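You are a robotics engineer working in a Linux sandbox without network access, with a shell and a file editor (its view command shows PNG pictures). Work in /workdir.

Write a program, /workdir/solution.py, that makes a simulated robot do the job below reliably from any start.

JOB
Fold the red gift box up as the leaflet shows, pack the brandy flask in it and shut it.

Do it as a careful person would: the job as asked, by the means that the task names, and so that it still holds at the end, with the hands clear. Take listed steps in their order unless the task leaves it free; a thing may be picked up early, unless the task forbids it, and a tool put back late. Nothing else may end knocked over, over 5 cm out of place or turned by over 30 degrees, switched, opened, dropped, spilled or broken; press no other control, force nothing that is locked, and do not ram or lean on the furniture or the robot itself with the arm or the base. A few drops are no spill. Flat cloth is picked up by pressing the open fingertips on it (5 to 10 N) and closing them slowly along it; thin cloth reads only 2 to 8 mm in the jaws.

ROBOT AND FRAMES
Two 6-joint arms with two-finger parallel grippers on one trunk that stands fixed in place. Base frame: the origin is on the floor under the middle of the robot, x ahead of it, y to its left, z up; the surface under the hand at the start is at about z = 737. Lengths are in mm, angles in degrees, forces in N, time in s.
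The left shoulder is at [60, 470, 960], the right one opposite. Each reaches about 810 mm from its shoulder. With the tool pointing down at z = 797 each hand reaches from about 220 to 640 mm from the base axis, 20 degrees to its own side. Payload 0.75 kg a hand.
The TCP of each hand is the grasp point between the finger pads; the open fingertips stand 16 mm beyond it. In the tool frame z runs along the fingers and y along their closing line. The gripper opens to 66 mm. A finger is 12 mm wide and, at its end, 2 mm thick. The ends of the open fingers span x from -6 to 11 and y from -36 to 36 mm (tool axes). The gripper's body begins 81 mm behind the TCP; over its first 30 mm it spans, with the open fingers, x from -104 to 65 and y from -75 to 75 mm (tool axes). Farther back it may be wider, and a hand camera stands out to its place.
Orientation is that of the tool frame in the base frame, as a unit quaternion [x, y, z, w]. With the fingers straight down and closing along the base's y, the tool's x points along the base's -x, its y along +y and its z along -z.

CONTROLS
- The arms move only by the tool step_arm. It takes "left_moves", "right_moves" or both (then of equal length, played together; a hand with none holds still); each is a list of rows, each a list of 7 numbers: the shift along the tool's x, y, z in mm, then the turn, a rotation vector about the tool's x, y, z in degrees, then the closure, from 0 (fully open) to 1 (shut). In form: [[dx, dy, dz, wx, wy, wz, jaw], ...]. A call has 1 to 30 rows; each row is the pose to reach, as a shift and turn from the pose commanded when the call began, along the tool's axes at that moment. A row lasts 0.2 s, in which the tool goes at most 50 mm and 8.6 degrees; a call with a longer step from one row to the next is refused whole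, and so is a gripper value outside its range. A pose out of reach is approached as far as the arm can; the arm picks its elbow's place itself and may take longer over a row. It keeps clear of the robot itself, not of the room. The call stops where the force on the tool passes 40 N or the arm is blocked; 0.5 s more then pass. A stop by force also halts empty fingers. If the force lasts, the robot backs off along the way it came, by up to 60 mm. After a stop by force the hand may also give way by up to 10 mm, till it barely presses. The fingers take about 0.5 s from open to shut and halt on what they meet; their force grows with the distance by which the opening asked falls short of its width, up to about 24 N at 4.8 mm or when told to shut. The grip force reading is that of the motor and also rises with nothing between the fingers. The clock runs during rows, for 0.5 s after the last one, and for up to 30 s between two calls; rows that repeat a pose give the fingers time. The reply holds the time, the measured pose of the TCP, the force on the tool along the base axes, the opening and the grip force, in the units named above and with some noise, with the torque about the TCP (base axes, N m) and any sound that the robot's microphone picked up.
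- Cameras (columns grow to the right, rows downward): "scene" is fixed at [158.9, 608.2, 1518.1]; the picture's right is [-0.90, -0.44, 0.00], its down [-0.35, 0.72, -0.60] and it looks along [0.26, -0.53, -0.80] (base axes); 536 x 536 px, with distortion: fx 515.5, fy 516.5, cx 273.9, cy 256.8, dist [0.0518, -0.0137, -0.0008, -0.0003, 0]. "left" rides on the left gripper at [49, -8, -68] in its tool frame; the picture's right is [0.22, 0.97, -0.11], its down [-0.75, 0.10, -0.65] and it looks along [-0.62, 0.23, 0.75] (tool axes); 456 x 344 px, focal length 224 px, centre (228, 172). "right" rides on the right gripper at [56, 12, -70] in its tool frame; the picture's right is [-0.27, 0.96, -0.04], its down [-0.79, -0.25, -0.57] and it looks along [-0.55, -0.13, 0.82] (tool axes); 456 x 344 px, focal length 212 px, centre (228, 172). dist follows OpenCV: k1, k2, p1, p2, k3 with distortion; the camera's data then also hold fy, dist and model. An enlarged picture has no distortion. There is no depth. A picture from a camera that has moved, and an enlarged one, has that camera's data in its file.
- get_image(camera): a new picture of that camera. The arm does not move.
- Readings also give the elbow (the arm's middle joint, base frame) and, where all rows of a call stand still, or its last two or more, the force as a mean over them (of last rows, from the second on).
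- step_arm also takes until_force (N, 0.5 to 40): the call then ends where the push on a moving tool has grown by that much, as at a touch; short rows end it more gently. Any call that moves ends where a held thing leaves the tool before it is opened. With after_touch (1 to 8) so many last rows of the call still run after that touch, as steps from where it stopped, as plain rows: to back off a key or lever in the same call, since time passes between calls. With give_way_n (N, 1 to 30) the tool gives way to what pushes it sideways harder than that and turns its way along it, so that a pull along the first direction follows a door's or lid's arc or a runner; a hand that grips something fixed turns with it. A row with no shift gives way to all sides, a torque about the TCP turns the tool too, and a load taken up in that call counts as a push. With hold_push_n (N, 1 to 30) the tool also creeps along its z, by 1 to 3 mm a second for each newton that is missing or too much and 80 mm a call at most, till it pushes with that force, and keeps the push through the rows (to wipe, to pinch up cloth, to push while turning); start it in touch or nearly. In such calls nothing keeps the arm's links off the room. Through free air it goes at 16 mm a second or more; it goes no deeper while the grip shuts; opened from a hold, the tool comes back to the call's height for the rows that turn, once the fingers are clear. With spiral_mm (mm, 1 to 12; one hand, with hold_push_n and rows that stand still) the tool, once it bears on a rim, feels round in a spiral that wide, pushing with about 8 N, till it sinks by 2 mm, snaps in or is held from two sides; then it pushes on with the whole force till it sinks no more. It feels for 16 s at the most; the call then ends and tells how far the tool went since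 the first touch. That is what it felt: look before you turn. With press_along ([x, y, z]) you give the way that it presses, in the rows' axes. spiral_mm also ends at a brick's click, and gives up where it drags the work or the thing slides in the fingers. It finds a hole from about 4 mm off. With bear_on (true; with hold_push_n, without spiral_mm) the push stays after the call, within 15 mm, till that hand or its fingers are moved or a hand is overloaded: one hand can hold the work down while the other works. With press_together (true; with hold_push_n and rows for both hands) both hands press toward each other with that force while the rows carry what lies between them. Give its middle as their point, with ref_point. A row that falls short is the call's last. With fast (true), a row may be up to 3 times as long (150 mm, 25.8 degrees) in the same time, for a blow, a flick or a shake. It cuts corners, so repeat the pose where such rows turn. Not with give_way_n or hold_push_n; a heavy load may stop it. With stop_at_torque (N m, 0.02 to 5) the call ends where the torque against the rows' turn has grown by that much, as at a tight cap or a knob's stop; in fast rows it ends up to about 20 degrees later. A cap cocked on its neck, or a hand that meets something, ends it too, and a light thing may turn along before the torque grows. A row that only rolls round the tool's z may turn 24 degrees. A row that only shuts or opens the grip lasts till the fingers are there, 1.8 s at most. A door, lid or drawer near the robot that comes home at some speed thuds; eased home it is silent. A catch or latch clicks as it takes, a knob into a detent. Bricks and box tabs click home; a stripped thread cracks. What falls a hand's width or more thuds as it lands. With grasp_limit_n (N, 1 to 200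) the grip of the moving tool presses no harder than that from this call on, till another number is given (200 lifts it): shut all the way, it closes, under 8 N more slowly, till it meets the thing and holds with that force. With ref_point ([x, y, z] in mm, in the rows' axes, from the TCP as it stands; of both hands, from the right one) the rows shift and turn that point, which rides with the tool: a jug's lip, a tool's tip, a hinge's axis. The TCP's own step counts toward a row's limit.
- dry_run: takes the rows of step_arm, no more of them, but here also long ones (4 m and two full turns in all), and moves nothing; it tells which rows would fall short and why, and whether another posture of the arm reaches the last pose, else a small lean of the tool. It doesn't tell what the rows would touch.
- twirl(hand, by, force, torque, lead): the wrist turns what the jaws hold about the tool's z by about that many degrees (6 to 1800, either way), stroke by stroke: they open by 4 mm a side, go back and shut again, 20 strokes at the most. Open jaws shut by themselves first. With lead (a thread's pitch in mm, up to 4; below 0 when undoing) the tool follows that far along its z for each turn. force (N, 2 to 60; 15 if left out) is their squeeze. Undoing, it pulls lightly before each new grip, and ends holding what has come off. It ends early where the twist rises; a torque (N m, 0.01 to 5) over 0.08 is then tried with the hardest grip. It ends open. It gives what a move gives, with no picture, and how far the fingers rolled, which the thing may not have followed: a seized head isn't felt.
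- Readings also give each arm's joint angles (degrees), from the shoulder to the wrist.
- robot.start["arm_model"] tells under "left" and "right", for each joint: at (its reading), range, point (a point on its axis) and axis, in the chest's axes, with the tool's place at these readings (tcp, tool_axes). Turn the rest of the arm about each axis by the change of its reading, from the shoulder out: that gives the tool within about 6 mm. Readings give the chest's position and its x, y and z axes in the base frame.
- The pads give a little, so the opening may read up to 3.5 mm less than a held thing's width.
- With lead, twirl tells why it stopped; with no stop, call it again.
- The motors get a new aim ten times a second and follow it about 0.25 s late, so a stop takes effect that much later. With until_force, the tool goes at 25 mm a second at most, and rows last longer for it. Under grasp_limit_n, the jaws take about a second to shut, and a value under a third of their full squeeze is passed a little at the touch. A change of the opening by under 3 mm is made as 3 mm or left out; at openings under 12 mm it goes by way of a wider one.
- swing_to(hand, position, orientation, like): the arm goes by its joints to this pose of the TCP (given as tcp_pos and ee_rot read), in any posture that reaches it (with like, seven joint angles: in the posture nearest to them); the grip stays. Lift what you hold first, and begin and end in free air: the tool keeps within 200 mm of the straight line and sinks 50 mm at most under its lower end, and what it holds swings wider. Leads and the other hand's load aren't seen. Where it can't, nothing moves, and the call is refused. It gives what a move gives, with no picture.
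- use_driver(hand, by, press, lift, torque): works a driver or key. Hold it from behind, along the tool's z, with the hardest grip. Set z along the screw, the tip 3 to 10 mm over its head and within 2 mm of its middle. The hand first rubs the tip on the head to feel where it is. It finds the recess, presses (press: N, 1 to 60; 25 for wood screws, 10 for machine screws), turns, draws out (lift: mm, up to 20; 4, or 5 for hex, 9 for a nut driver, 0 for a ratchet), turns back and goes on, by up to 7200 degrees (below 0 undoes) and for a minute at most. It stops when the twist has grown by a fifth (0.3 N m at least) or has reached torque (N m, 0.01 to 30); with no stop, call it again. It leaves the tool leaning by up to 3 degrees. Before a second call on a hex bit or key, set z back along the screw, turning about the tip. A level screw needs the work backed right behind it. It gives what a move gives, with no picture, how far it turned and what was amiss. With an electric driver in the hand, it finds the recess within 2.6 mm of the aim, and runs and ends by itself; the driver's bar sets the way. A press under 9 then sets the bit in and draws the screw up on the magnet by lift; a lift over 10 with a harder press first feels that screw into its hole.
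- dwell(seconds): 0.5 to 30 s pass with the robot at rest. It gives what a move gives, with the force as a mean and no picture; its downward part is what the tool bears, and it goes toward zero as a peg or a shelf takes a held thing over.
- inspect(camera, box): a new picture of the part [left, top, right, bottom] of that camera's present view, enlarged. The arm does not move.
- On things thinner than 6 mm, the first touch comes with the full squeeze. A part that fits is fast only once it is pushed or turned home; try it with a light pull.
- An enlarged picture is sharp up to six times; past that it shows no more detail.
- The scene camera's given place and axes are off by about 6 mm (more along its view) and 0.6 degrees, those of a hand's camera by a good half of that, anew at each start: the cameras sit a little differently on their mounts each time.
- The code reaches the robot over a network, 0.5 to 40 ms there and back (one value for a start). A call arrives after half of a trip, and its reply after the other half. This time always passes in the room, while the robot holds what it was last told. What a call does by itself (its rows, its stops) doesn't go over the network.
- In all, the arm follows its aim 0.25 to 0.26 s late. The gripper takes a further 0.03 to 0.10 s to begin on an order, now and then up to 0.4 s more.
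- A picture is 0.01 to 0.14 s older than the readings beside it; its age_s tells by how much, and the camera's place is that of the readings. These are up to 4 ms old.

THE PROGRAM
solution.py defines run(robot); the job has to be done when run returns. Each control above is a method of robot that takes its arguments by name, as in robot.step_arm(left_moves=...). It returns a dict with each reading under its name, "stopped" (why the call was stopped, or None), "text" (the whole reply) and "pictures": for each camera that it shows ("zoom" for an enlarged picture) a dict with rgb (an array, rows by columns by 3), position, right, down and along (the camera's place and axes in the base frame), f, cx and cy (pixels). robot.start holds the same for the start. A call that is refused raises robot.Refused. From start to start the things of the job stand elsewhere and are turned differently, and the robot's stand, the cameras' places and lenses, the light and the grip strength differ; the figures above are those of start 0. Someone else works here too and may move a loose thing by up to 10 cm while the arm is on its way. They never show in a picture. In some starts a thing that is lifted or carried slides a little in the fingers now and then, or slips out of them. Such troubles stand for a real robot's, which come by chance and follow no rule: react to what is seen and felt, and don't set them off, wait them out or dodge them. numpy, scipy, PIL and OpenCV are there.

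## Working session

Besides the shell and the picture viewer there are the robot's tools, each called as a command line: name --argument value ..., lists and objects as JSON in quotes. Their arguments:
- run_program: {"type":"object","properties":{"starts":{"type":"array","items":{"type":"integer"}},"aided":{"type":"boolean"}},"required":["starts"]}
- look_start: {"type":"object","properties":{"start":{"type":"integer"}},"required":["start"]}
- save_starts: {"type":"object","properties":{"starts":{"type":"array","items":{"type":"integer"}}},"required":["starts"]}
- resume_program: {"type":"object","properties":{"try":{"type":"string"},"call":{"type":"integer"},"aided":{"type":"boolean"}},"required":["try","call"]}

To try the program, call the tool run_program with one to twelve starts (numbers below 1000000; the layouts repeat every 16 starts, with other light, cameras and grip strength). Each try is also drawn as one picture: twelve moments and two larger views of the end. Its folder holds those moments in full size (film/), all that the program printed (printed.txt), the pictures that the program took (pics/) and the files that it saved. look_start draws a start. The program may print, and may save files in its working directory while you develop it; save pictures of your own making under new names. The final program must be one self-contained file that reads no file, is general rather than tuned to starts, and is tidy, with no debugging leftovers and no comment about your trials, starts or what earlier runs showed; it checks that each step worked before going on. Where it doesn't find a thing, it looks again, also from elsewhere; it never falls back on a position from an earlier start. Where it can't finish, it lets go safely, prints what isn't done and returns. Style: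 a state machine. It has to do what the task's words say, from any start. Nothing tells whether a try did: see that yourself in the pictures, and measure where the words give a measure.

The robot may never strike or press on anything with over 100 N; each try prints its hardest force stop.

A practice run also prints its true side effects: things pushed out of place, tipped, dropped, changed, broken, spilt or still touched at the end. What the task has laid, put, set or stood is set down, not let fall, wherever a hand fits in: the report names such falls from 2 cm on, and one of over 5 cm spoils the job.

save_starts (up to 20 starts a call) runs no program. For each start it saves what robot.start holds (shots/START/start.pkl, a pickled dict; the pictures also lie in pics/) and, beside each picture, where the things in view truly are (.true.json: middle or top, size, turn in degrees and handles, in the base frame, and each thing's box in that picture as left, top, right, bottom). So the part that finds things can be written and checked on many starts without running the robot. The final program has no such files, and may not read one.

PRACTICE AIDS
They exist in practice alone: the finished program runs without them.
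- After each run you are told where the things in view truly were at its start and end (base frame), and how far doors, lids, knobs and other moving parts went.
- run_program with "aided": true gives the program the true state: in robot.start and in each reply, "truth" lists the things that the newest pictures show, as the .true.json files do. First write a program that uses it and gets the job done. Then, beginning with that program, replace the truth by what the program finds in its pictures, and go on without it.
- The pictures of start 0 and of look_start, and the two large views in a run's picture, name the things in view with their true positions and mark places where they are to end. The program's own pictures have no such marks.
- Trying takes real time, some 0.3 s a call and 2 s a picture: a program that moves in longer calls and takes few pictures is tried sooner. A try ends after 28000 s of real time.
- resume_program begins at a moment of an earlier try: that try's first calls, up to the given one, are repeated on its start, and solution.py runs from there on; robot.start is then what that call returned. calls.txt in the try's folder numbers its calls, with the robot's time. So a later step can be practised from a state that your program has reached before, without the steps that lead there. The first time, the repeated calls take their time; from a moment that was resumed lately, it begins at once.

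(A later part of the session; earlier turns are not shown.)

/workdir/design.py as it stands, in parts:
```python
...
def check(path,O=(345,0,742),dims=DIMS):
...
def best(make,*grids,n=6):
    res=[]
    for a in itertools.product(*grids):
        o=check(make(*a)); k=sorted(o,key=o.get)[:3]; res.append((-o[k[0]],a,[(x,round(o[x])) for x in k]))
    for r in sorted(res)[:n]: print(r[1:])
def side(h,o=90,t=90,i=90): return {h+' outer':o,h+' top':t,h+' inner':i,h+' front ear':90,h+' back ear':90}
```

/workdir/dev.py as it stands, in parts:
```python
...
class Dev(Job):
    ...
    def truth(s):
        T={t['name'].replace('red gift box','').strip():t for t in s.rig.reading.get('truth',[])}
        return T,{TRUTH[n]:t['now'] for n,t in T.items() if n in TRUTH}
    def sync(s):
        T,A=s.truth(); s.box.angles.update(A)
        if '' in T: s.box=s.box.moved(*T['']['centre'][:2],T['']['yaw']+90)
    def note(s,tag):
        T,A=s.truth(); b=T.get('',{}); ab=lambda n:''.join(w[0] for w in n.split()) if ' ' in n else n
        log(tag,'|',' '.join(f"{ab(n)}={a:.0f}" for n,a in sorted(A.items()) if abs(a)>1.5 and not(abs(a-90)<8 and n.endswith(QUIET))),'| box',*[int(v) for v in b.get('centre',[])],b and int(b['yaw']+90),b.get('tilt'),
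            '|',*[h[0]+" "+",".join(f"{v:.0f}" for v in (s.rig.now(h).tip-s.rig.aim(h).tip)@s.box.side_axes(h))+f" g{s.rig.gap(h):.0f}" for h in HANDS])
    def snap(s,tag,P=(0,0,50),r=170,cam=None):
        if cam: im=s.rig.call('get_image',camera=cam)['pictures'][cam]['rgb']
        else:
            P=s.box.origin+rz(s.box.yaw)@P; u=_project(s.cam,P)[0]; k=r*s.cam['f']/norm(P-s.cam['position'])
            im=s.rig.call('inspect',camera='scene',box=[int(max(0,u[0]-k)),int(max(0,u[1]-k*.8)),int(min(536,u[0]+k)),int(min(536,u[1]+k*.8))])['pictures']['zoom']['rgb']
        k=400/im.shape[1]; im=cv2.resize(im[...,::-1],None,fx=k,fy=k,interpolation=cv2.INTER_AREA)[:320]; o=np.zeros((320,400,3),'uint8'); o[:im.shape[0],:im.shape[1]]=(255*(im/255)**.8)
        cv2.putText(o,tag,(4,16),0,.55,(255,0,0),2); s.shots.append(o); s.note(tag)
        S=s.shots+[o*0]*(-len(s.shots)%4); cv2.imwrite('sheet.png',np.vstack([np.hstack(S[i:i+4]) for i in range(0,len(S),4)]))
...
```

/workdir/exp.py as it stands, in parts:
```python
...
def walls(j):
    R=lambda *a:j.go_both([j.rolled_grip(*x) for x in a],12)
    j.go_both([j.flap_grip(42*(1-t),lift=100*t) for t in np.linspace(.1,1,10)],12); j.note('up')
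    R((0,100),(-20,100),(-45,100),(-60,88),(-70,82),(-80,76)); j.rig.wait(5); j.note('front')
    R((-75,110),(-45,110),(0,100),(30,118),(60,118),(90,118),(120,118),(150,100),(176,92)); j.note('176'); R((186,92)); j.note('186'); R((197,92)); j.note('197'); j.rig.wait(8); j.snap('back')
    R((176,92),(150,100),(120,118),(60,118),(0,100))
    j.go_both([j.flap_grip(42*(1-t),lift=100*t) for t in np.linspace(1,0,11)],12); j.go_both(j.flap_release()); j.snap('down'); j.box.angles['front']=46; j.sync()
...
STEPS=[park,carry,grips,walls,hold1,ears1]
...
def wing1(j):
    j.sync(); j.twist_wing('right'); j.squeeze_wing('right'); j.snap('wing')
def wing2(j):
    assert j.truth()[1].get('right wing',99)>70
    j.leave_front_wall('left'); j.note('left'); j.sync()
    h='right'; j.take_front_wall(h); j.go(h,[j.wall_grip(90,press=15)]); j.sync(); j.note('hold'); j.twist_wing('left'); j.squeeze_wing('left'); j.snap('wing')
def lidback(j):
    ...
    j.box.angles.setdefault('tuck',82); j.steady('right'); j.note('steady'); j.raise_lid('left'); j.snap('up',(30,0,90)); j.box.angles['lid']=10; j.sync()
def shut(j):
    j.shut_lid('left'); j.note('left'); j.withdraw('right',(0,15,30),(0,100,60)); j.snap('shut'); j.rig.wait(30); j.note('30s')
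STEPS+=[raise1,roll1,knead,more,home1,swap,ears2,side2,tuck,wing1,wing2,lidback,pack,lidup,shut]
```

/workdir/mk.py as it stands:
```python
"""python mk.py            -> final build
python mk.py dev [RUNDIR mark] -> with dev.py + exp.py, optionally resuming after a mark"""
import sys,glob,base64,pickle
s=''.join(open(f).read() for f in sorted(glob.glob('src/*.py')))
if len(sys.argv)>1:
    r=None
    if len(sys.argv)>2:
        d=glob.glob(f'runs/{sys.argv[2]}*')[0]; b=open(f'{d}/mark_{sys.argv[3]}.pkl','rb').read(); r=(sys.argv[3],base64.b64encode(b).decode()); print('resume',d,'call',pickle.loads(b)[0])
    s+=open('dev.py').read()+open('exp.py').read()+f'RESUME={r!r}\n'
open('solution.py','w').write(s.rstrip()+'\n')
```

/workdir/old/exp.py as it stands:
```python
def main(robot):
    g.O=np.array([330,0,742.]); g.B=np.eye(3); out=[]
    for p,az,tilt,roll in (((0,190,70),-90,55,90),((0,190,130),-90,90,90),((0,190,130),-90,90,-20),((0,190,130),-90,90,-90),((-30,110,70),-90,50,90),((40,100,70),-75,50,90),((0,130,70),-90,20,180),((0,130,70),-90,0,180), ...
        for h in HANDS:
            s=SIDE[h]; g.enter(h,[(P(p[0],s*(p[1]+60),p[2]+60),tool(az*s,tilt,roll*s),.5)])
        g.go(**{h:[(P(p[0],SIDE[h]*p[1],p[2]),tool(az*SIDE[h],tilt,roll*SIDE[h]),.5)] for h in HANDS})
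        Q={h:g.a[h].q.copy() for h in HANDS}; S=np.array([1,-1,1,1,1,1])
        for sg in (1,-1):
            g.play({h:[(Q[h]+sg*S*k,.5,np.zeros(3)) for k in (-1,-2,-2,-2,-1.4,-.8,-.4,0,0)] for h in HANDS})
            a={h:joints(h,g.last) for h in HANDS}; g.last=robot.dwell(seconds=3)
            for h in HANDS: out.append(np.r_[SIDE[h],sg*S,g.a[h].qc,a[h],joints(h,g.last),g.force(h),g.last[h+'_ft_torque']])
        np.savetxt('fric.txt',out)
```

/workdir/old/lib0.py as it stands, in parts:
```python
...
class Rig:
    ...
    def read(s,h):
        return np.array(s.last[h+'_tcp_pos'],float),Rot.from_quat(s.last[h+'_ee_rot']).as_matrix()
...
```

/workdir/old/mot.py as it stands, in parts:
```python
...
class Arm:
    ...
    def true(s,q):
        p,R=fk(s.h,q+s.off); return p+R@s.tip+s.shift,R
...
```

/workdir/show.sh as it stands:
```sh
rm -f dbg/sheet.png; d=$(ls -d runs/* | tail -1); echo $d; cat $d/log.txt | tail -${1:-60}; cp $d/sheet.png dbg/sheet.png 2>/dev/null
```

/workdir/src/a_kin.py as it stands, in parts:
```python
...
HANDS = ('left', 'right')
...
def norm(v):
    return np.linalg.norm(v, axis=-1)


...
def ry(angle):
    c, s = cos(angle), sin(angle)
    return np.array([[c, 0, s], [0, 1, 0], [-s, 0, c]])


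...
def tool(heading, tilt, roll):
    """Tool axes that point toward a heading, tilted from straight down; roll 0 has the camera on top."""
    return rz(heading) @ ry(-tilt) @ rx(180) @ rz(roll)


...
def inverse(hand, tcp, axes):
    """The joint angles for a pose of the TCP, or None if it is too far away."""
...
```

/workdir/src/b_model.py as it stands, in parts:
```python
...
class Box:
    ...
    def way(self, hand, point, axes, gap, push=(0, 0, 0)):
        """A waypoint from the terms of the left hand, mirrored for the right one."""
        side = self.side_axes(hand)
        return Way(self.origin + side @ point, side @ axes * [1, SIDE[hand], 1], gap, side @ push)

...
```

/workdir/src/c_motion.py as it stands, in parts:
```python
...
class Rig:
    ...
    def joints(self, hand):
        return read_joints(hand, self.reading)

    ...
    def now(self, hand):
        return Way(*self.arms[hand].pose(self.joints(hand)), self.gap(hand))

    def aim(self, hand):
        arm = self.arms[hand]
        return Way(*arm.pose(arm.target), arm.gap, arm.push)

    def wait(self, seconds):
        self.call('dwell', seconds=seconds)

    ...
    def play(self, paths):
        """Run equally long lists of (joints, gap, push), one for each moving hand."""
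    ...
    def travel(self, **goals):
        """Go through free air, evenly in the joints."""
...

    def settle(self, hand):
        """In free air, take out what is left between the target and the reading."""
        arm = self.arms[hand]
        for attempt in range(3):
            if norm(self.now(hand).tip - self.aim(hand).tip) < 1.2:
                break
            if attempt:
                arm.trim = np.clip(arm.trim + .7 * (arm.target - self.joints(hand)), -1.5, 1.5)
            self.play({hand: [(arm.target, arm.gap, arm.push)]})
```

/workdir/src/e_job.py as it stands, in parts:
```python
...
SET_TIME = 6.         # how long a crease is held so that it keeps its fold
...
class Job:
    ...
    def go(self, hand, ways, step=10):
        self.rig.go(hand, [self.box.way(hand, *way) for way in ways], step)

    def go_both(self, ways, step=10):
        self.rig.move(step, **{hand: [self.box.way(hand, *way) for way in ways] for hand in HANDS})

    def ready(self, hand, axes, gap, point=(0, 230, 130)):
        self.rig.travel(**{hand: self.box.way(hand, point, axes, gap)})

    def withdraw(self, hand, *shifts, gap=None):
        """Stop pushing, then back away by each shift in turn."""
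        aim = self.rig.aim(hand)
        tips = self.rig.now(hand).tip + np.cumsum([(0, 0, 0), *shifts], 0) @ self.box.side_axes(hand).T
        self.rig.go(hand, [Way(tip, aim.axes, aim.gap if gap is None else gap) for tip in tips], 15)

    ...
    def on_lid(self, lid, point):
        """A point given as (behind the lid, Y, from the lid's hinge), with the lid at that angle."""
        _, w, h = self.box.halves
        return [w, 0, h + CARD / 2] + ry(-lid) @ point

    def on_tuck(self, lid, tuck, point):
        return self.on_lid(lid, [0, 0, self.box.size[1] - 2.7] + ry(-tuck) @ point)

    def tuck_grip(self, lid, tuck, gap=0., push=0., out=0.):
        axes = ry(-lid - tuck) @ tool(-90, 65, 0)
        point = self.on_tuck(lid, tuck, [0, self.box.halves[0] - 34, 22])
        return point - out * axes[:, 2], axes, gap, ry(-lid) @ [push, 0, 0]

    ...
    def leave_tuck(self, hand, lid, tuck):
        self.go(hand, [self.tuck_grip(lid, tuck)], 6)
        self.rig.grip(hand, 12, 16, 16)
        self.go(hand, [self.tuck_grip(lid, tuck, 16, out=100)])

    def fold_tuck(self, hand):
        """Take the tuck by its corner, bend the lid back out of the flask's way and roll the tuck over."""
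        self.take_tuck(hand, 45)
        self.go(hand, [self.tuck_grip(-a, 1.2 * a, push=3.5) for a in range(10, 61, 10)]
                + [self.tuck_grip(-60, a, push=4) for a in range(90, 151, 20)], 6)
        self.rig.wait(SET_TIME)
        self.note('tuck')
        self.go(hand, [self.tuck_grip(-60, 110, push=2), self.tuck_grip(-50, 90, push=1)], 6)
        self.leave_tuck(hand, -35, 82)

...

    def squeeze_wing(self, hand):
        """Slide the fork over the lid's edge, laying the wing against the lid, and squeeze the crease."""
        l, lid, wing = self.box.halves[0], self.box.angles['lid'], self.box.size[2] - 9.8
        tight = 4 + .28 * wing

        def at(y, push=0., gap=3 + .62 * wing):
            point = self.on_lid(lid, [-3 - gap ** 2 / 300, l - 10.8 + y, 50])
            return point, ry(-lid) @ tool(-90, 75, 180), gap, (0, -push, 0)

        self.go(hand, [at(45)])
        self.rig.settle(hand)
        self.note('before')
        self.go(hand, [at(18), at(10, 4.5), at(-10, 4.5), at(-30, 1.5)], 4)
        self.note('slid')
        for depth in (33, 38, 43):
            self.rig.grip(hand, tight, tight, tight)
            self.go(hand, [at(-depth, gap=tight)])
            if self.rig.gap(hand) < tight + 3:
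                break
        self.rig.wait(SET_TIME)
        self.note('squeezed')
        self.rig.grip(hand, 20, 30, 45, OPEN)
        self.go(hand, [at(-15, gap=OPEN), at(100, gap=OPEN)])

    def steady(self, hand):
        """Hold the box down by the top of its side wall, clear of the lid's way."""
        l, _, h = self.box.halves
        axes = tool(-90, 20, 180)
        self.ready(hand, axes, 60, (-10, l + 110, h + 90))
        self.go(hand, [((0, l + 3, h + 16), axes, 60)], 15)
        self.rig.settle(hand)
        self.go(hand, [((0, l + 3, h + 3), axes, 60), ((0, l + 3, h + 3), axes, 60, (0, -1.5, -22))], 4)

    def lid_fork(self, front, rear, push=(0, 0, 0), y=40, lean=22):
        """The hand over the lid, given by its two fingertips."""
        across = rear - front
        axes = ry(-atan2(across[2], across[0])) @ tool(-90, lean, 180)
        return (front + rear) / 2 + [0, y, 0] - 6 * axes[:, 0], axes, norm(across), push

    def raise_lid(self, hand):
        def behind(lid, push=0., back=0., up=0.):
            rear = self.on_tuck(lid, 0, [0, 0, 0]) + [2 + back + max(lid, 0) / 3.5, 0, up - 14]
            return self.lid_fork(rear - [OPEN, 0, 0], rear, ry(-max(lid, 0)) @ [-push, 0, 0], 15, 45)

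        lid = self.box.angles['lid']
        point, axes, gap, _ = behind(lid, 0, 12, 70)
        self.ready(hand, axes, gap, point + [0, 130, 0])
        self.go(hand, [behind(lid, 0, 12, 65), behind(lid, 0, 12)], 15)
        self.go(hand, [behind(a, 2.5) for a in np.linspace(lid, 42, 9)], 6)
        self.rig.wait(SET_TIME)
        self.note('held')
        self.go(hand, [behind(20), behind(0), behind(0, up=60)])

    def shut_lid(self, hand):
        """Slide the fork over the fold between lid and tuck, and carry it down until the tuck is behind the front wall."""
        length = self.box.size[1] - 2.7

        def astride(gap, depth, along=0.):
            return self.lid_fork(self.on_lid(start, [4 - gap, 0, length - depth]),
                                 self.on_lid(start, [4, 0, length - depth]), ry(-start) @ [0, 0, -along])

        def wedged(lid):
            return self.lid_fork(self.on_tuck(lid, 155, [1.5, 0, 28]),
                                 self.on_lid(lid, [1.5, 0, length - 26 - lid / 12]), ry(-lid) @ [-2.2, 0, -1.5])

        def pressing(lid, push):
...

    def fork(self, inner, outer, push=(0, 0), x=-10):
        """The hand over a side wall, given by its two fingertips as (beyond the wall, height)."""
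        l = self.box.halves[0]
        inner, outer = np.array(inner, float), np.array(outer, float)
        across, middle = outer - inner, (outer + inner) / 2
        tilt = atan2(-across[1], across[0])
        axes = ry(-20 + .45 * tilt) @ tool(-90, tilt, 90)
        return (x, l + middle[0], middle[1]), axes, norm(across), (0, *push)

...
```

resume_program --try "053_start1" --call 211 --aided true

```text
start 1: the program ran to its end; ended at 794 s after 75 calls; force stops 0; side effects: none; picture: runs/054_start1/film.png
truly, at the start (base frame, mm): red gift box middle [386.0, -28.0, 744.0], turned -104.0 degrees; brandy flask middle [417.0, -240.0, 755.0], turned -163.0 degrees; red gift box inside top [390.0, -29.0, 745.0], turned -104.0 degrees; red gift box left front ear middle [345.0, 97.0, 744.0], turned to -0.0 degrees (shut 90.0, open 0.0); red gift box left outer wall middle [414.0, 85.0, 744.0], turned to -0.0 degrees (shut 90.0, open 0.0); red gift box left wall top middle [420.0, 110.0, 744.0], turned to 0.0 degrees (shut 90.0, open 0.0); red gift box left inner wall middle [426.0, 134.0, 744.0], turned to 0.0 degrees (shut 90.0, open 0.0); red gift box front wall middle [317.0, -11.0, 744.0], turned to 0.0 degrees (shut 90.0, open 0.0); red gift box left back ear middle [481.0, 63.0, 744.0], turned to 0.0 degrees (shut 90.0, open 0.0); red gift box back wall middle [456.0, -46.0, 744.0], turned to -0.0 degrees (shut 90.0, open 0.0); red gift box left lid wing middle [548.0, 33.0, 744.0], turned to 0.0 degrees (shut 90.0, open 0.0); red gift box right inner wall middle [346.0, -191.0, 744.0], turned to 0.0 degrees (shut 90.0, open 0.0); red gift box right front ear middle [291.0, -120.0, 744.0], turned to -0.0 degrees (shut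 90.0, open 0.0); red gift box right back ear middle [427.0, -154.0, 744.0], turned to 0.0 degrees (shut 90.0, open 0.0); red gift box right wall top middle [352.0, -167.0, 744.0], turned to 0.0 degrees (shut 90.0, open 0.0); red gift box right outer wall middle [358.0, -142.0, 744.0], turned to -0.0 degrees (shut 90.0, open 0.0)
truly, at the end (base frame, mm): red gift box middle [342.0, 4.0, 744.0], turned -82.0 degrees; brandy flask middle [342.0, 2.0, 758.0], turned -83.0 degrees; red gift box left wall top middle [328.0, 94.0, 788.0], turned to 93.4 degrees (shut 90.0, open 0.0); red gift box right lid wing middle [356.0, -75.0, 811.0], turned to 96.8 degrees (shut 90.0, open 0.0); red gift box right wall top middle [355.0, -86.0, 788.0], turned to 94.7 degrees (shut 90.0, open 0.0); red gift box left outer wall middle [328.0, 98.0, 766.0], turned to 89.4 degrees (shut 90.0, open 0.0); red gift box left front ear middle [300.0, 90.0, 765.0], turned to 89.4 degrees (shut 90.0, open 0.0); red gift box left inner wall middle [329.0, 91.0, 767.0], turned to 85.7 degrees (shut 90.0, open 0.0); red gift box right outer wall middle [355.0, -89.0, 766.0], turned to 89.4 degrees (shut 90.0, open 0.0); red gift box right front ear middle [327.0, -90.0, 765.0], turned to 89.4 degrees (shut 90.0, open 0.0); red gift box tuck flap middle [312.0, 0.0, 838.0], turned to 102.8 degrees (shut 90.0, open 0.0); red gift box right inner wall middle [354.0, -82.0, 766.0], turned to 85.1 degrees (shut 90.0, open 0.0); red gift box lid middle [356.0, 6.0, 822.0], turned to 45.3 degrees (shut 90.0, open 0.0); red gift box front wall middle [293.0, -3.0, 766.0], turned to 89.4 degrees (shut 90.0, open 0.0); red gift box back wall middle [390.0, 11.0, 766.0], turned to 90.8 degrees (shut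 90.0, open 0.0)
truly, parts that move: red gift box left front ear turns from 90 (shut) to 0 (open) degrees: -0 at the start, -0 to 89.4 on the way, 89.4 at the end; red gift box left outer wall turns from 90 (shut) to 0 (open) degrees: -0 at the start, -0 to 89.4 on the way, 89.4 at the end; red gift box left wall top turns from 90 (shut) to 0 (open) degrees: 0 at the start, 0 to 93.4 on the way, 93.4 at the end; red gift box left inner wall turns from 90 (shut) to 0 (open) degrees: 0 at the start, 0 to 85.7 on the way, 85.7 at the end; red gift box front wall turns from 90 (shut) to 0 (open) degrees: 0 at the start, 0 to 90.3 on the way, 89.4 at the end; red gift box left back ear turns from 90 (shut) to 0 (open) degrees: 0 at the start, 0 to 89.4 on the way, 89.4 at the end; red gift box back wall turns from 90 (shut) to 0 (open) degrees: -0 at the start, -0 to 91.7 on the way, 90.8 at the end; red gift box left lid wing turns from 90 (shut) to 0 (open) degrees: 0 at the start, -0.7 to 164.8 on the way, 97.4 at the end
```

```bash
cd /workdir && sh show.sh
```

```text
runs/054_start1
left | lid=-32 rw=97 tuck=82 | box 350 0 744 1 0 | l 1,-3,8 g20 r -2,-1,-1 g66
hold | lid=-32 rw=97 tuck=82 | box 352 0 744 1 0 | l 1,-2,7 g20 r 0,-1,1 g2
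twisted | lw=103 lid=-32 tuck=82 | box 352 0 744 1 0 | l 2,1,2 g2 r -0,-1,0 g2
before | lw=57 lid=-32 rw=97 | box 352 0 744 1 0 | l -1,-0,-0 g25 r 0,-1,1 g2
slid | lw=141 lid=-32 tuck=82 | box 352 0 744 1 0 | l -6,-3,1 g25 r 0,-1,1 g2
squeezed | lw=164 lid=-32 tuck=82 | box 352 1 744 1 1 | l -3,-1,1 g12 r 0,-1,0 g2
wing | lw=97 lid=-33 rw=97 tuck=82 | box 352 1 744 1 0 | l -1,-0,-1 g66 r 0,-1,0 g2
MARK wing2 236
open | lw=97 lid=-33 rw=97 tuck=82 | box 352 1 744 1 0 | l -1,-0,-1 g66 r -0,-1,0 g20
MARK lidback 240
grip | lw=97 lid=-33 rw=97 tuck=82 | box 352 1 744 1 0 | l -1,-0,-1 g66 r 1,-0,2 g53
over | lw=97 lid=-33 rw=97 tuck=82 | box 352 1 744 1 0 | l -1,0,-1 g66 r 1,1,2 g53
in | lw=97 lid=-33 rw=97 tuck=82 | box 352 1 744 1 0 | l -1,0,-1 g66 r -1,-2,4 g53
open | lw=97 lid=-32 rw=97 tuck=82 | box 354 1 744 2 0 | l -1,0,-1 g66 r -0,-2,4 g57
out | lw=97 lid=-32 rw=97 tuck=80 | box 354 1 744 2 0 | l -1,0,-1 g66 r 0,-1,1 g57
MARK pack 252
steady | lw=97 lid=-32 rw=97 | box 354 1 744 2 0 | l -1,0,-1 g66 r -1,-0,-1 g60
held | lw=97 lid=43 rw=97 tuck=80 | box 354 1 744 2 0 | l -8,-3,1 g66 r -2,-0,-1 g60
up | lw=97 lid=14 rw=97 tuck=80 | box 354 1 744 2 0 | l -1,1,-3 g66 r -2,-0,-1 g60
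MARK lidup 263
a | lw=97 lid=15 rw=97 tuck=106 | box 354 1 744 2 0 | l 1,4,-5 g29 r -2,-0,-1 g60
b | lw=97 lid=11 rw=97 tuck=136 | box 353 1 744 2 0 | l 3,7,-8 g29 r -2,-0,-1 g60
  TEXT 268 ['stopped in row 2 (left hand): the held thing left the tool; the commanded pose is now the measured one']
clamped | lw=97 lid=17 rw=97 tuck=172 | box 353 1 744 3 0 | l 5,8,-8 g7 r -2,0,-2 g60
w30 | lw=97 lid=24 rw=97 tuck=159 | box 350 2 747 4 2 | l 1,1,4 g14 r -3,1,-2 g60
w45 | lw=97 lid=31 rw=97 tuck=158 | box 350 2 744 4 0 | l 7,2,8 g15 r -3,0,-2 g60
w55 | lw=97 lid=39 rw=97 tuck=159 | box 351 2 744 4 0 | l 8,-1,10 g15 r -3,0,-2 g60
w64 | lw=97 lid=47 rw=97 tuck=159 | box 351 2 744 4 0 | l 7,-2,13 g15 r -3,0,-2 g60
w73 | lw=97 lid=57 rw=97 tuck=160 | box 351 2 744 4 0 | l 5,-3,13 g15 r -3,0,-2 g60
in | lw=97 lid=57 rw=97 tuck=160 | box 351 2 744 4 0 | l 5,-3,13 g15 r -3,0,-2 g60
rel | lw=97 lid=51 rw=97 tuck=111 | box 342 4 744 8 0 | l 8,1,10 g41 r -4,0,-2 g60
90 | lw=97 lid=77 rw=97 tuck=103 | box 342 4 744 8 0 | l 3,-1,7 g41 r -4,0,-2 g60
14N | lw=97 lid=82 rw=97 tuck=103 | box 342 4 744 8 0 | l -0,0,3 g41 r -4,0,-2 g60
left | lw=97 lid=45 rw=97 tuck=103 | box 342 4 744 8 0 | l 2,-3,8 g44 r -4,0,-2 g60
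shut | lw=97 lid=45 rw=97 tuck=103 | box 342 4 744 8 0 | l 2,-3,8 g44 r 3,-3,5 g60
30s | lw=97 lid=45 rw=97 tuck=103 | box 342 4 744 8 0 | l 2,-3,8 g44 r 3,-3,6 g60
MARK shut 286
```

View /workdir/dbg/sheet.png

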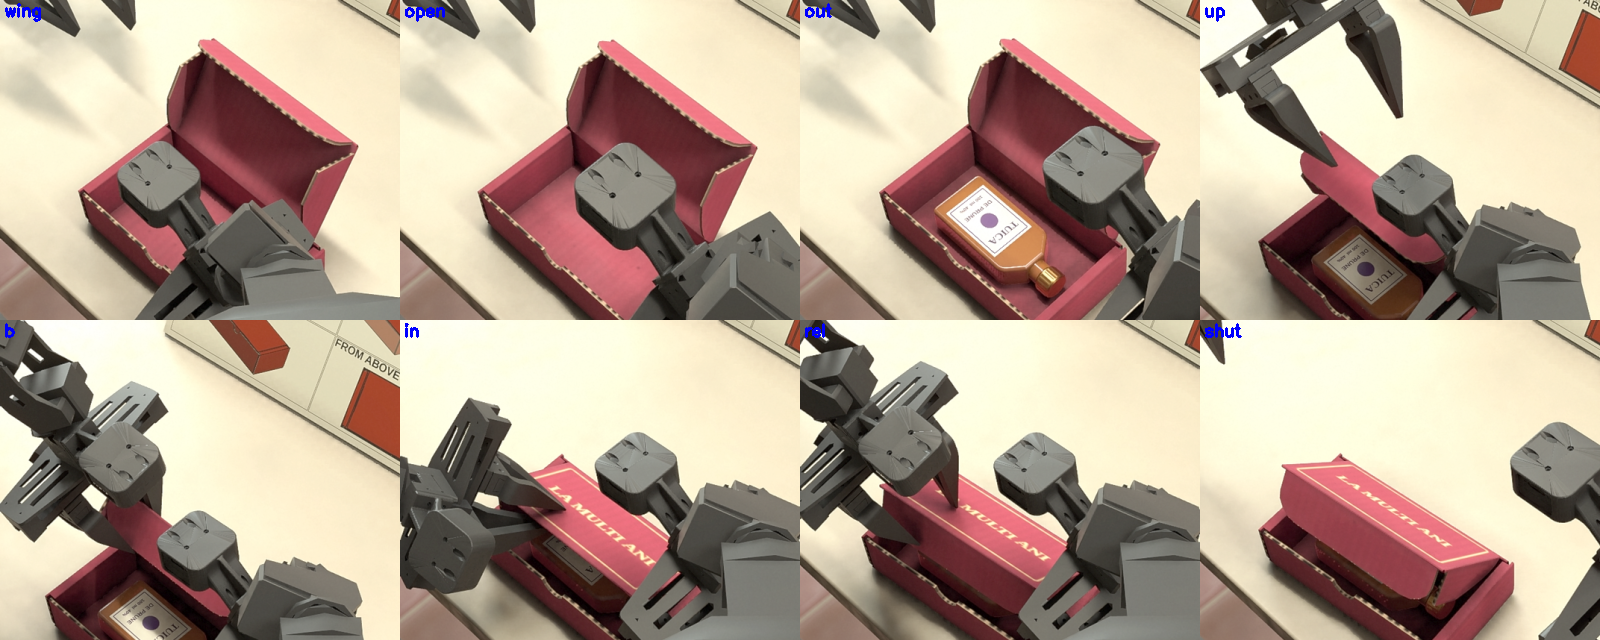

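```bash
cd /workdir
cat >> exp.py <<'E'
def latch(j):
    j.sync(); h='left'; L=j.box.size[1]-2.7; ax=tool(-90,15,180)
    at=lambda a,p,up=0:(j.on_lid(a,[3,0,L-12])+[0,0,up],ax,0,(0,0,-p))
    j.ready(h,ax,0,at(45,0,50)[0]); j.rig.settle(h); j.go(h,[at(45,0,10)]+[at(a,3) for a in (45,55,65,75)],4); j.note('75')
    for p in (3,8,14,20,26):
        j.go(h,[at(90,p)],3); j.note(f'{p}N')
    j.snap('pressed'); j.rig.wait(6); j.withdraw(h,(0,0,60),(0,150,30)); j.snap('left'); j.rig.wait(30); j.note('30s')
STEPS+=[latch]
E
python mk.py dev 054 shut && python fake.py
```

```text
resume runs/054_start1 call 286
!! {'lreach': -10} ; !! {'lreach': -9} ; 75 ; 3N ; 8N ; 14N ; 20N ; 26N ; pressed ; left ; 30s ; #latch ; 
```

resume_program --try "054_start1" --call 286 --aided true

```text
start 1: the program ran to its end; ended at 853 s after 13 calls; force stops 0; side effects: none; picture: runs/055_start1/film.png
truly, at the start (base frame, mm): red gift box middle [386.0, -28.0, 744.0], turned -104.0 degrees; brandy flask middle [417.0, -240.0, 755.0], turned -163.0 degrees; red gift box inside top [390.0, -29.0, 745.0], turned -104.0 degrees; red gift box left front ear middle [345.0, 97.0, 744.0], turned to -0.0 degrees (shut 90.0, open 0.0); red gift box left outer wall middle [414.0, 85.0, 744.0], turned to -0.0 degrees (shut 90.0, open 0.0); red gift box left wall top middle [420.0, 110.0, 744.0], turned to 0.0 degrees (shut 90.0, open 0.0); red gift box left inner wall middle [426.0, 134.0, 744.0], turned to 0.0 degrees (shut 90.0, open 0.0); red gift box front wall middle [317.0, -11.0, 744.0], turned to 0.0 degrees (shut 90.0, open 0.0); red gift box left back ear middle [481.0, 63.0, 744.0], turned to 0.0 degrees (shut 90.0, open 0.0); red gift box back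 wall middle [456.0, -46.0, 744.0], turned to -0.0 degrees (shut 90.0, open 0.0); red gift box left lid wing middle [548.0, 33.0, 744.0], turned to 0.0 degrees (shut 90.0, open 0.0); red gift box right inner wall middle [346.0, -191.0, 744.0], turned to 0.0 degrees (shut 90.0, open 0.0); red gift box right front ear middle [291.0, -120.0, 744.0], turned to -0.0 degrees (shut 90.0, open 0.0); red gift box right back ear middle [427.0, -154.0, 744.0], turned to 0.0 degrees (shut 90.0, open 0.0); red gift box right wall top middle [352.0, -167.0, 744.0], turned to 0.0 degrees (shut 90.0, open 0.0); red gift box right outer wall middle [358.0, -142.0, 744.0], turned to -0.0 degrees (shut 90.0, open 0.0)
truly, at the end (base frame, mm): red gift box middle [340.0, 6.0, 744.0], turned -82.0 degrees; brandy flask middle [340.0, 4.0, 758.0], turned -83.0 degrees; red gift box left lid wing middle [327.0, 86.0, 802.0], turned to 97.3 degrees (shut 90.0, open 0.0); red gift box left wall top middle [327.0, 96.0, 788.0], turned to 93.4 degrees (shut 90.0, open 0.0); red gift box left outer wall middle [326.0, 99.0, 766.0], turned to 89.4 degrees (shut 90.0, open 0.0); red gift box left inner wall middle [327.0, 92.0, 767.0], turned to 85.7 degrees (shut 90.0, open 0.0); red gift box right lid wing middle [350.0, -74.0, 802.0], turned to 96.7 degrees (shut 90.0, open 0.0); red gift box right wall top middle [353.0, -84.0, 788.0], turned to 94.6 degrees (shut 90.0, open 0.0); red gift box tuck flap middle [302.0, 0.0, 823.0], turned to 102.7 degrees (shut 90.0, open 0.0); red gift box lid middle [348.0, 7.0, 815.0], turned to 55.7 degrees (shut 90.0, open 0.0); red gift box right outer wall middle [353.0, -88.0, 766.0], turned to 89.4 degrees (shut 90.0, open 0.0); red gift box right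 front ear middle [325.0, -88.0, 765.0], turned to 89.4 degrees (shut 90.0, open 0.0); red gift box right inner wall middle [352.0, -81.0, 766.0], turned to 84.5 degrees (shut 90.0, open 0.0); red gift box front wall middle [291.0, -1.0, 766.0], turned to 89.4 degrees (shut 90.0, open 0.0); red gift box back wall middle [388.0, 13.0, 766.0], turned to 91.2 degrees (shut 90.0, open 0.0)
truly, parts that move: red gift box left front ear turns from 90 (shut) to 0 (open) degrees: -0 at the start, -0 to -0 on the way, -0 at the end; red gift box left outer wall turns from 90 (shut) to 0 (open) degrees: -0 at the start, -0 to 89.4 on the way, 89.4 at the end; red gift box left wall top turns from 90 (shut) to 0 (open) degrees: 0 at the start, 0 to 93.4 on the way, 93.4 at the end; red gift box left inner wall turns from 90 (shut) to 0 (open) degrees: 0 at the start, 0 to 85.7 on the way, 85.7 at the end; red gift box front wall turns from 90 (shut) to 0 (open) degrees: 0 at the start, 0 to 90.3 on the way, 89.4 at the end; red gift box left back ear turns from 90 (shut) to 0 (open) degrees: 0 at the start, 0 to 89.4 on the way, 89.4 at the end; red gift box back wall turns from 90 (shut) to 0 (open) degrees: -0 at the start, -0 to 91.8 on the way, 91.2 at the end; red gift box left lid wing turns from 90 (shut) to 0 (open) degrees: 0 at the start, -0.7 to 164.8 on the way, 97.3 at the end
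```

```bash
cd /workdir && sh show.sh
```

```text
runs/055_start1
75 | lw=97 lid=73 rw=97 tuck=103 | box 342 4 744 8 0 | l 3,2,0 g0 r 3,-3,6 g60
3N | lw=97 lid=88 rw=97 tuck=103 | box 342 4 744 8 0 | l 2,1,1 g0 r 3,-3,6 g60
8N | lw=97 lid=92 rw=97 tuck=103 | box 341 4 744 8 0 | l 0,3,-4 g0 r 3,-3,6 g60
14N | lw=97 lid=92 rw=97 tuck=103 | box 341 4 744 8 0 | l -1,4,-4 g0 r 3,-3,6 g60
20N | lw=97 lid=92 rw=97 tuck=103 | box 341 4 744 8 0 | l -1,4,-5 g0 r 3,-3,6 g60
26N | lw=97 lid=92 rw=97 tuck=103 | box 340 6 744 8 0 | l -2,6,-5 g0 r 3,-3,6 g60
pressed | lw=97 lid=92 rw=97 tuck=103 | box 340 6 744 8 0 | l -2,6,-5 g0 r 3,-3,6 g60
left | lw=97 lid=56 rw=97 tuck=103 | box 340 6 744 8 0 | l -0,-1,1 g0 r 3,-3,6 g60
30s | lw=97 lid=56 rw=97 tuck=103 | box 340 6 744 8 0 | l -0,-0,0 g0 r 3,-3,6 g60
MARK latch 299
```

```bash
cd /workdir
python - <<'E'
s=open('src/e_job.py').read()
a=s.index("        length = self.box.size[1] - 2.7\n\n        def astride"); b=s.index("    def fork(self, inner")
s=s[:a]+'''        length, radius = self.box.size[1] - 2.7, self.box.size[2] - 19

        def astride(lid, along=0., down=0., out=0.):
            tips = (self.on_tuck(lid, 122, [1.5, 0, radius]), self.on_lid(lid, [2.5, 0, length - radius]))
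            return self.lid_fork(*(tips + ry(-lid) @ [out / 10, 0, out]), ry(-lid) @ [-down, 0, -along], 25)

        def pressing(lid, push):
            rear = self.on_lid(lid, [2.5, 0, length - radius])
            return self.lid_fork(rear + [-50, 0, -4], rear, (0, 0, -push), 25)

        start = self.box.angles['lid']
        self.go(hand, [astride(start, out=60)], 15)
        self.rig.settle(hand)
        self.go(hand, [astride(start, out=24), astride(start, 6, out=16), astride(start, 7)], 3)
        self.note('a')
        self.rig.settle(hand)
        self.snap('b',(50,0,120))
        for a in (30,45,55,64,70,76):
            self.go(hand, [astride(a-5, 4, 2.2),astride(a, 4, 2.2)], 5)
            self.note(f'w{a}')
            if a > 50: self.rig.settle(hand)
        self.snap('in',(0,0,60))
        self.go(hand, [pressing(76, 3)], 3)
        self.snap('rel',(0,0,60))
        self.go(hand, [pressing(90, 5)], 3)
        self.note('90')
        self.go(hand, [pressing(90, 14)], 3)
        self.note('14N')
        self.rig.wait(SET_TIME)
        self.withdraw(hand, (-5, 10, 40), (0, 120, 60))

'''+s[b:]
open('src/e_job.py','w').write(s)
s=open('exp.py').read(); open('exp.py','w').write(s.replace("STEPS+=[latch]\n",""))
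E
python mk.py dev 054 lidup && python fake.py
```

```text
resume runs/054_start1 call 263
!! {'lreach': -17} ; !! {'lreach': -17} ; a ; b ; !! {'lreach': 0} ; w30 ; w45 ; w55 ; w64 ; w70 ; !! {'lbeam': 5} ; w76 ; in ; !! {'lbeam': 6} ; rel ; 90 ; 14N ; left ; shut ; 30s ; #shut ; 
```

resume_program --try "054_start1" --call 263 --aided true

```text
start 1: the program ran to its end; ended at 801 s after 36 calls; force stops 0; side effects: none; picture: runs/056_start1/film.png
truly, at the start (base frame, mm): red gift box middle [386.0, -28.0, 744.0], turned -104.0 degrees; brandy flask middle [417.0, -240.0, 755.0], turned -163.0 degrees; red gift box inside top [390.0, -29.0, 745.0], turned -104.0 degrees; red gift box left front ear middle [345.0, 97.0, 744.0], turned to -0.0 degrees (shut 90.0, open 0.0); red gift box left outer wall middle [414.0, 85.0, 744.0], turned to -0.0 degrees (shut 90.0, open 0.0); red gift box left wall top middle [420.0, 110.0, 744.0], turned to 0.0 degrees (shut 90.0, open 0.0); red gift box left inner wall middle [426.0, 134.0, 744.0], turned to 0.0 degrees (shut 90.0, open 0.0); red gift box front wall middle [317.0, -11.0, 744.0], turned to 0.0 degrees (shut 90.0, open 0.0); red gift box left back ear middle [481.0, 63.0, 744.0], turned to 0.0 degrees (shut 90.0, open 0.0); red gift box back wall middle [456.0, -46.0, 744.0], turned to -0.0 degrees (shut 90.0, open 0.0); red gift box left lid wing middle [548.0, 33.0, 744.0], turned to 0.0 degrees (shut 90.0, open 0.0); red gift box right inner wall middle [346.0, -191.0, 744.0], turned to 0.0 degrees (shut 90.0, open 0.0); red gift box right front ear middle [291.0, -120.0, 744.0], turned to -0.0 degrees (shut 90.0, open 0.0); red gift box right back ear middle [427.0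, -154.0, 744.0], turned to 0.0 degrees (shut 90.0, open 0.0); red gift box right wall top middle [352.0, -167.0, 744.0], turned to 0.0 degrees (shut 90.0, open 0.0); red gift box right outer wall middle [358.0, -142.0, 744.0], turned to -0.0 degrees (shut 90.0, open 0.0)
truly, at the end (base frame, mm): red gift box middle [353.0, 1.0, 744.0], turned -88.0 degrees; red gift box left wall top middle [350.0, 92.0, 788.0], turned to 93.4 degrees (shut 90.0, open 0.0); red gift box left lid wing middle [348.0, 82.0, 789.0], turned to 97.4 degrees (shut 90.0, open 0.0); red gift box left outer wall middle [350.0, 96.0, 766.0], turned to 89.4 degrees (shut 90.0, open 0.0); red gift box right wall top middle [357.0, -90.0, 788.0], turned to 94.5 degrees (shut 90.0, open 0.0); red gift box left inner wall middle [350.0, 89.0, 767.0], turned to 85.7 degrees (shut 90.0, open 0.0); red gift box right lid wing middle [354.0, -80.0, 789.0], turned to 96.8 degrees (shut 90.0, open 0.0); red gift box right outer wall middle [357.0, -93.0, 766.0], turned to 89.4 degrees (shut 90.0, open 0.0); red gift box right inner wall middle [357.0, -86.0, 766.0], turned to 84.8 degrees (shut 90.0, open 0.0); red gift box tuck flap middle [309.0, -1.0, 799.0], turned to 100.7 degrees (shut 90.0, open 0.0); red gift box right front ear middle [328.0, -91.0, 765.0], turned to 89.4 degrees (shut 90.0, open 0.0); red gift box lid middle [356.0, 1.0, 803.0], turned to 71.2 degrees (shut 90.0, open 0.0); red gift box front wall middle [304.0, -1.0, 766.0], turned to 89.1 degrees (shut 90.0, open 0.0); red gift box back wall middle [402.0, 3.0, 766.0], turned to 90.9 degrees (shut 90.0, open 0.0)
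truly, parts that move: red gift box left front ear turns from 90 (shut) to 0 (open) degrees: -0 at the start, -0 to -0 on the way, -0 at the end; red gift box left outer wall turns from 90 (shut) to 0 (open) degrees: -0 at the start, -0 to 89.4 on the way, 89.4 at the end; red gift box left wall top turns from 90 (shut) to 0 (open) degrees: 0 at the start, 0 to 93.4 on the way, 93.4 at the end; red gift box left inner wall turns from 90 (shut) to 0 (open) degrees: 0 at the start, 0 to 85.7 on the way, 85.7 at the end; red gift box front wall turns from 90 (shut) to 0 (open) degrees: 0 at the start, 0 to 90.3 on the way, 89.1 at the end; red gift box left back ear turns from 90 (shut) to 0 (open) degrees: 0 at the start, 0 to 89.4 on the way, 89.4 at the end; red gift box back wall turns from 90 (shut) to 0 (open) degrees: -0 at the start, -0 to 91.7 on the way, 90.9 at the end; red gift box left lid wing turns from 90 (shut) to 0 (open) degrees: 0 at the start, -0.7 to 164.8 on the way, 97.4 at the end
```

```bash
cd /workdir && sh show.sh
```

```text
runs/056_start1
a | lw=97 lid=16 rw=97 tuck=135 | box 354 1 744 2 0 | l 2,2,-5 g29 r -2,0,-1 g60
b | lw=97 lid=12 rw=97 tuck=126 | box 354 1 744 2 0 | l 2,2,-2 g29 r -2,0,-1 g60
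w30 | lw=97 lid=29 rw=97 tuck=120 | box 354 1 744 2 0 | l -2,1,-0 g28 r -2,0,-1 g60
w45 | lw=97 lid=40 rw=97 tuck=122 | box 353 1 744 2 0 | l 1,1,3 g28 r -2,0,-1 g60
w55 | lw=97 lid=48 rw=97 tuck=125 | box 353 1 744 2 0 | l 3,1,5 g28 r -2,0,-1 g60
w64 | lw=97 lid=60 rw=97 tuck=128 | box 353 1 744 2 0 | l 3,0,0 g28 r -2,0,-1 g60
w70 | lw=97 lid=66 rw=97 tuck=127 | box 353 1 744 2 0 | l 2,1,1 g28 r -2,0,-1 g60
w76 | lw=97 lid=73 rw=97 tuck=127 | box 353 1 744 2 0 | l 2,0,-0 g28 r -2,0,-1 g60
in | lw=97 lid=73 rw=97 tuck=126 | box 353 1 744 2 0 | l 1,1,0 g28 r -2,0,-1 g60
rel | lw=97 lid=75 rw=97 tuck=100 | box 353 1 744 2 0 | l -8,-3,-1 g51 r -2,0,-1 g60
90 | lw=97 lid=87 rw=97 tuck=92 | box 353 1 744 2 0 | l -7,-4,0 g51 r -2,0,-1 g60
14N | lw=97 lid=91 rw=97 tuck=89 | box 353 1 744 2 0 | l -10,-1,-5 g52 r -2,0,-1 g60
left | lw=97 lid=72 rw=97 tuck=101 | box 353 1 744 2 0 | l -7,-7,1 g51 r -2,0,-1 g60
shut | lw=97 lid=71 rw=97 tuck=101 | box 353 1 744 2 0 | l -7,-7,1 g51 r 1,-1,-1 g60
30s | lw=97 lid=71 rw=97 tuck=101 | box 353 1 744 2 0 | l -7,-7,1 g51 r 0,-0,-1 g60
MARK shut 299
```

```bash
cd /workdir
cp src/e_job.py old/e_job_056.py
python - <<'E'
s=open('src/c_motion.py').read()
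a=s.index("    def settle(self, hand):")
s=s[:a]+'''    def settle(self, *hands):
        """Take out what is left between the targets and the readings."""
        arms = {hand: self.arms[hand] for hand in hands}
        for attempt in range(3):
            if all(norm(self.now(hand).tip - self.aim(hand).tip) < 1.2 for hand in hands):
                break
            for hand, arm in arms.items():
                arm.trim = np.clip(arm.trim + .7 * (attempt > 0) * (arm.target - self.joints(hand)), -1.5, 1.5)
            self.play({hand: [(arm.target, arm.gap, arm.push)] for hand, arm in arms.items()})

'''
open('src/c_motion.py','w').write(s)
s=open('src/e_job.py').read()
a=s.index("    def squeeze_wing"); b=s.index("    def steady")
s=s[:a]+'''    def guide_wings(self):
        """Press both wings in, and tip the lid forward until they are between the side walls."""
        l, w, _ = self.box.halves

        def at(lid, out=0., push=(0, 0, 0)):
            axes = ry(-lid) @ tool(-120, 75, 180)
            return self.on_lid(lid, [-9, l - 20 + out, 1.25 * w - lid / 6]), axes, 28, ry(-lid) @ push

        start = self.box.angles['lid']
        self.rig.travel(**{hand: self.box.way(hand, *at(start, 90)) for hand in HANDS})
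        self.go_both([at(start, 35)])
        self.rig.settle(*HANDS)
        self.go_both([at(start, 18), at(start, 0, (0, -3.5, 0))], 3)
        self.note('in')
        self.rig.settle(*HANDS)
        self.snap('settled')
        for a in (25, 35, 45, 58):
            self.go_both([at(a - 5, 0, (-1, -3.5, -1.5)), at(a, 0, (-1.3, -3.5, -1.5))], 3)
            self.note(f'g{a}')
        self.rig.settle(*HANDS)
        self.rig.wait(SET_TIME)
        self.snap('guided')
        self.go_both([at(58, 15, (-1, 0, 0)), at(50, 90)])

'''+s[b:]
s=s.replace("for a in range(90, 151, 20)], 6)","for a in (90, 107, 124)], 6)").replace("""[self.tuck_grip(-60, 110, push=2), self.tuck_grip(-50, 90, push=1)], 6)
        self.leave_tuck(hand, -35, 82)""","""[self.tuck_grip(-60, 100, push=2), self.tuck_grip(-50, 80, push=1)], 6)
        self.leave_tuck(hand, -35, 72)""").replace("np.linspace(lid, 42, 9)","np.linspace(lid, 32, 9)")
s=s.replace("for a in (30,45,55,64,70,76):","for a in (58,64,70,76):").replace("astride(start, 6, out=16), astride(start, 7)]","astride(start, 5, out=16), astride(start, 5)]").replace("self.on_tuck(lid, 122,","self.on_tuck(lid, 116,")
open('src/e_job.py','w').write(s)
s=open('exp.py').read()
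s=s.replace("j.squeeze_wing('right'); ","").replace("j.squeeze_wing('left'); ","").replace("    assert j.truth()[1].get('right wing',99)>70\n","")
s=s.replace("def shut(j):\n    ","def guide(j):\n    j.withdraw('right',(0,15,30),(0,100,60)); j.sync(); j.guide_wings(); j.snap('g'); j.sync()\ndef shut(j):\n    j.steady('right'); j.ready('left',tool(-90,22,180),30,(-40,120,170)); j.sync(); ").replace("lidup,shut]","lidup,guide,shut]")
open('exp.py','w').write(s)
E
python mk.py dev 045 side2 && python fake.py
cat > /tmp/d.py <<'E'
exec(open('design.py').read())
def path(l,w,h):
    for lid in (5,20,40,58):
        p=np.array([w,0,h+1.5])+ry(-lid)@[-9,l-20,1.25*w-lid/6]; ax=ry(-lid)@tool(-120,75,180)
        yield {x:(p,ax,28) for x in HANDS},{**side('left'),**side('right'),'front':90,'back':90,'lid':lid,'tuck':72,'left wing':100,'right wing':100},('wing','lid')
print({k:round(v) for k,v in check(path).items() if v<15})
E
python /tmp/d.py
```

```text
resume runs/045_start1 call 181
pinched ; tuck ; open ; #tuck ; !! {'rreach': -11} ; twisted ; !! {'rreach': 3} ; wing ; #wing1 ; left ; hold ; !! {'lreach': -9} ; twisted ; !! {'lreach': 5} ; wing ; #wing2 ; open ; #lidback ; grip ; over ; in ; open ; out ; #pack ; steady ; held ; up ; #lidup ; in ; settled ; g25 ; g35 ; ['File "solution.py", line 934, in guide', 'File "solution.py", line 680, in guide_wings', 'File "solution.py", line 495, in go_both'] x.Trouble: the left hand cannot reach [356.  73. 825.] ; 
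{'l:left outer': 3, 'l:left top': 4, 'l:left inner': 3, 'l:q': -5, 'r:right outer': 3, 'r:right top': 4, 'r:right inner': 3, 'r:q': -1}
```

```bash
cd /workdir && cat > /tmp/d.py <<'E'
exec(open('design.py').read())
def mk(hd,tl,ro):
  def path(l,w,h):
    for lid in (5,20,30,40,48,55):
        p=np.array([w,0,h+1.5])+ry(-lid)@[-9,l-20,1.4*w-lid/8]; ax=ry(-lid)@tool(hd,tl,ro)
        yield {x:(p,ax,28) for x in HANDS},{**side('left'),**side('right'),'front':90,'back':90,'lid':lid,'tuck':72,'left wing':100,'right wing':100},('wing','lid')
  return path
best(mk,(-112,-120,-128),(55,65,75,85),(180,0),n=8)
for lid in (5,30,55): print(inverse('left',np.array([360,75,830.]),ry(-lid)@tool(-120,75,180)))
import glob,json
print([[t['size'] for t in json.load(open(f)) if t['name']=='red gift box'][:1] for f in sorted(glob.glob('shots/*/pics/*scene.true.json'))] if 0 else '')
E
python /tmp/d.py; ls shots/0 shots/0/pics; head -c 900 shots/0/pics/*scene.true.json
```

```text
((-120, 65, 0), [('l:left top', 11), ('r:right top', 11), ('l:left inner', 11)])
((-120, 75, 0), [('l:left top', 10), ('r:right top', 10), ('l:left inner', 10)])
((-112, 65, 0), [('l:left outer', 10), ('r:right outer', 10), ('l:left top', 10)])
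((-120, 85, 0), [('l:left top', 9), ('r:right top', 9), ('l:left outer', 9)])
((-120, 55, 0), [('l:tuck', 9), ('r:tuck', 9), ('l:left top', 11)])
((-112, 75, 0), [('l:left outer', 8), ('r:right outer', 8), ('l:left top', 8)])
((-112, 55, 0), [('l:tuck', 8), ('r:tuck', 8), ('l:left top', 10)])
((-128, 55, 0), [('l:reach', 8), ('r:reach', 8), ('r:tuck', 8)])
[-30.  47.  93. -80.  76. 143.]
[-32.  39. 102. -81.  61. 165.]
[ -36.   32.  112.  -93.   46. -167.]

shots/0:
pics
start.pkl

shots/0/pics:
000_left.json
000_left.png
000_left.true.json
000_right.json
000_right.png
000_right.true.json
000_scene.json
000_scene.png
000_scene.true.json
{"time_s": 0.0, "things": [{"name": "red gift box", "centre": [340.0, 188.0, 739.0], "size": [191.0, 107.0, 3.0], "yaw": -91.0, "tilt": 0, "foot_top_z": [737.0, 740.0], "box": [233, 263, 340, 375]}, {"name": "brandy flask", "centre": [429.0, -128.0, 750.0], "size": [127.0, 54.0, 25.0], "yaw": 159.0, "tilt": 0, "foot_top_z": [737.0, 762.0]}, {"name": "red gift box inside", "top": [344.0, 188.0, 740.0], "size": [147.0, 80.0], "yaw": -91.0}, {"name": "red gift box left outer wall", "centre": [342.0, 309.0, 739.0], "moves": "turns", "axis": [1.0, -0.02, 0.0], "pivot": [342.0, 283.0, 739.0], "now": -0.0, "shut_open": [90.0, 0.0], "box": [217, 346, 291, 403]}, {"name": "red gift box left wall top", "centre": [343.0, 338.0, 739.0], "moves": "turns", "axis": [1.0, -0.02, 0.0], "pivot": [343.0, 335.0, 739.0], "now": -0.0, "shut_open": [90.0, 0.0], "box": [217, 372, 275, 404]}, {"name": "red gift 
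```

```bash
cd /workdir && sed -i 's/tool(-120, 75, 180)/tool(-120, 70, 0)/; s/1.25 \* w - lid \/ 6/1.4 * w - lid \/ 8/; s/for a in (25, 35, 45, 58)/for a in (25, 35, 45, 55)/; s/at(58, 15, (-1, 0, 0))/at(55, 15, (-1, 0, 0))/' src/e_job.py && python mk.py dev 045 side2 && python fake.py
```

```text
resume runs/045_start1 call 181
pinched ; tuck ; open ; #tuck ; !! {'rreach': -11} ; twisted ; !! {'rreach': 3} ; wing ; #wing1 ; left ; hold ; !! {'lreach': -9} ; twisted ; !! {'lreach': 5} ; wing ; #wing2 ; open ; #lidback ; grip ; over ; in ; open ; out ; #pack ; steady ; held ; up ; #lidup ; in ; settled ; g25 ; g35 ; g45 ; g55 ; guided ; g ; #guide ; !! {'lreach': -39} ; !! {'lreach': -39} ; a ; b ; !! {'lreach': -18} ; w58 ; w64 ; w70 ; !! {'lbeam': 1} ; w76 ; in ; rel ; 90 ; 14N ; left ; shut ; 30s ; #shut ; 
```

```bash
cd /workdir && python - <<'E'
s=open('src/e_job.py').read()
s=s.replace("behind(0, up=60)])\n","behind(0, up=60)])\n        self.withdraw(hand, (0, 190, 0))\n")
open('src/e_job.py','w').write(s)
E
python mk.py dev 045 side2 && python fake.py | tail -c 330
```

```text
resume runs/045_start1 call 181
 wing ; #wing2 ; open ; #lidback ; grip ; over ; in ; open ; out ; #pack ; steady ; held ; up ; #lidup ; in ; settled ; g25 ; g35 ; g45 ; g55 ; guided ; g ; #guide ; !! {'lreach': -39} ; !! {'lreach': -39} ; a ; b ; !! {'lreach': -18} ; w58 ; w64 ; w70 ; !! {'lbeam': 1} ; w76 ; in ; rel ; 90 ; 14N ; left ; shut ; 30s ; #shut ; 
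```

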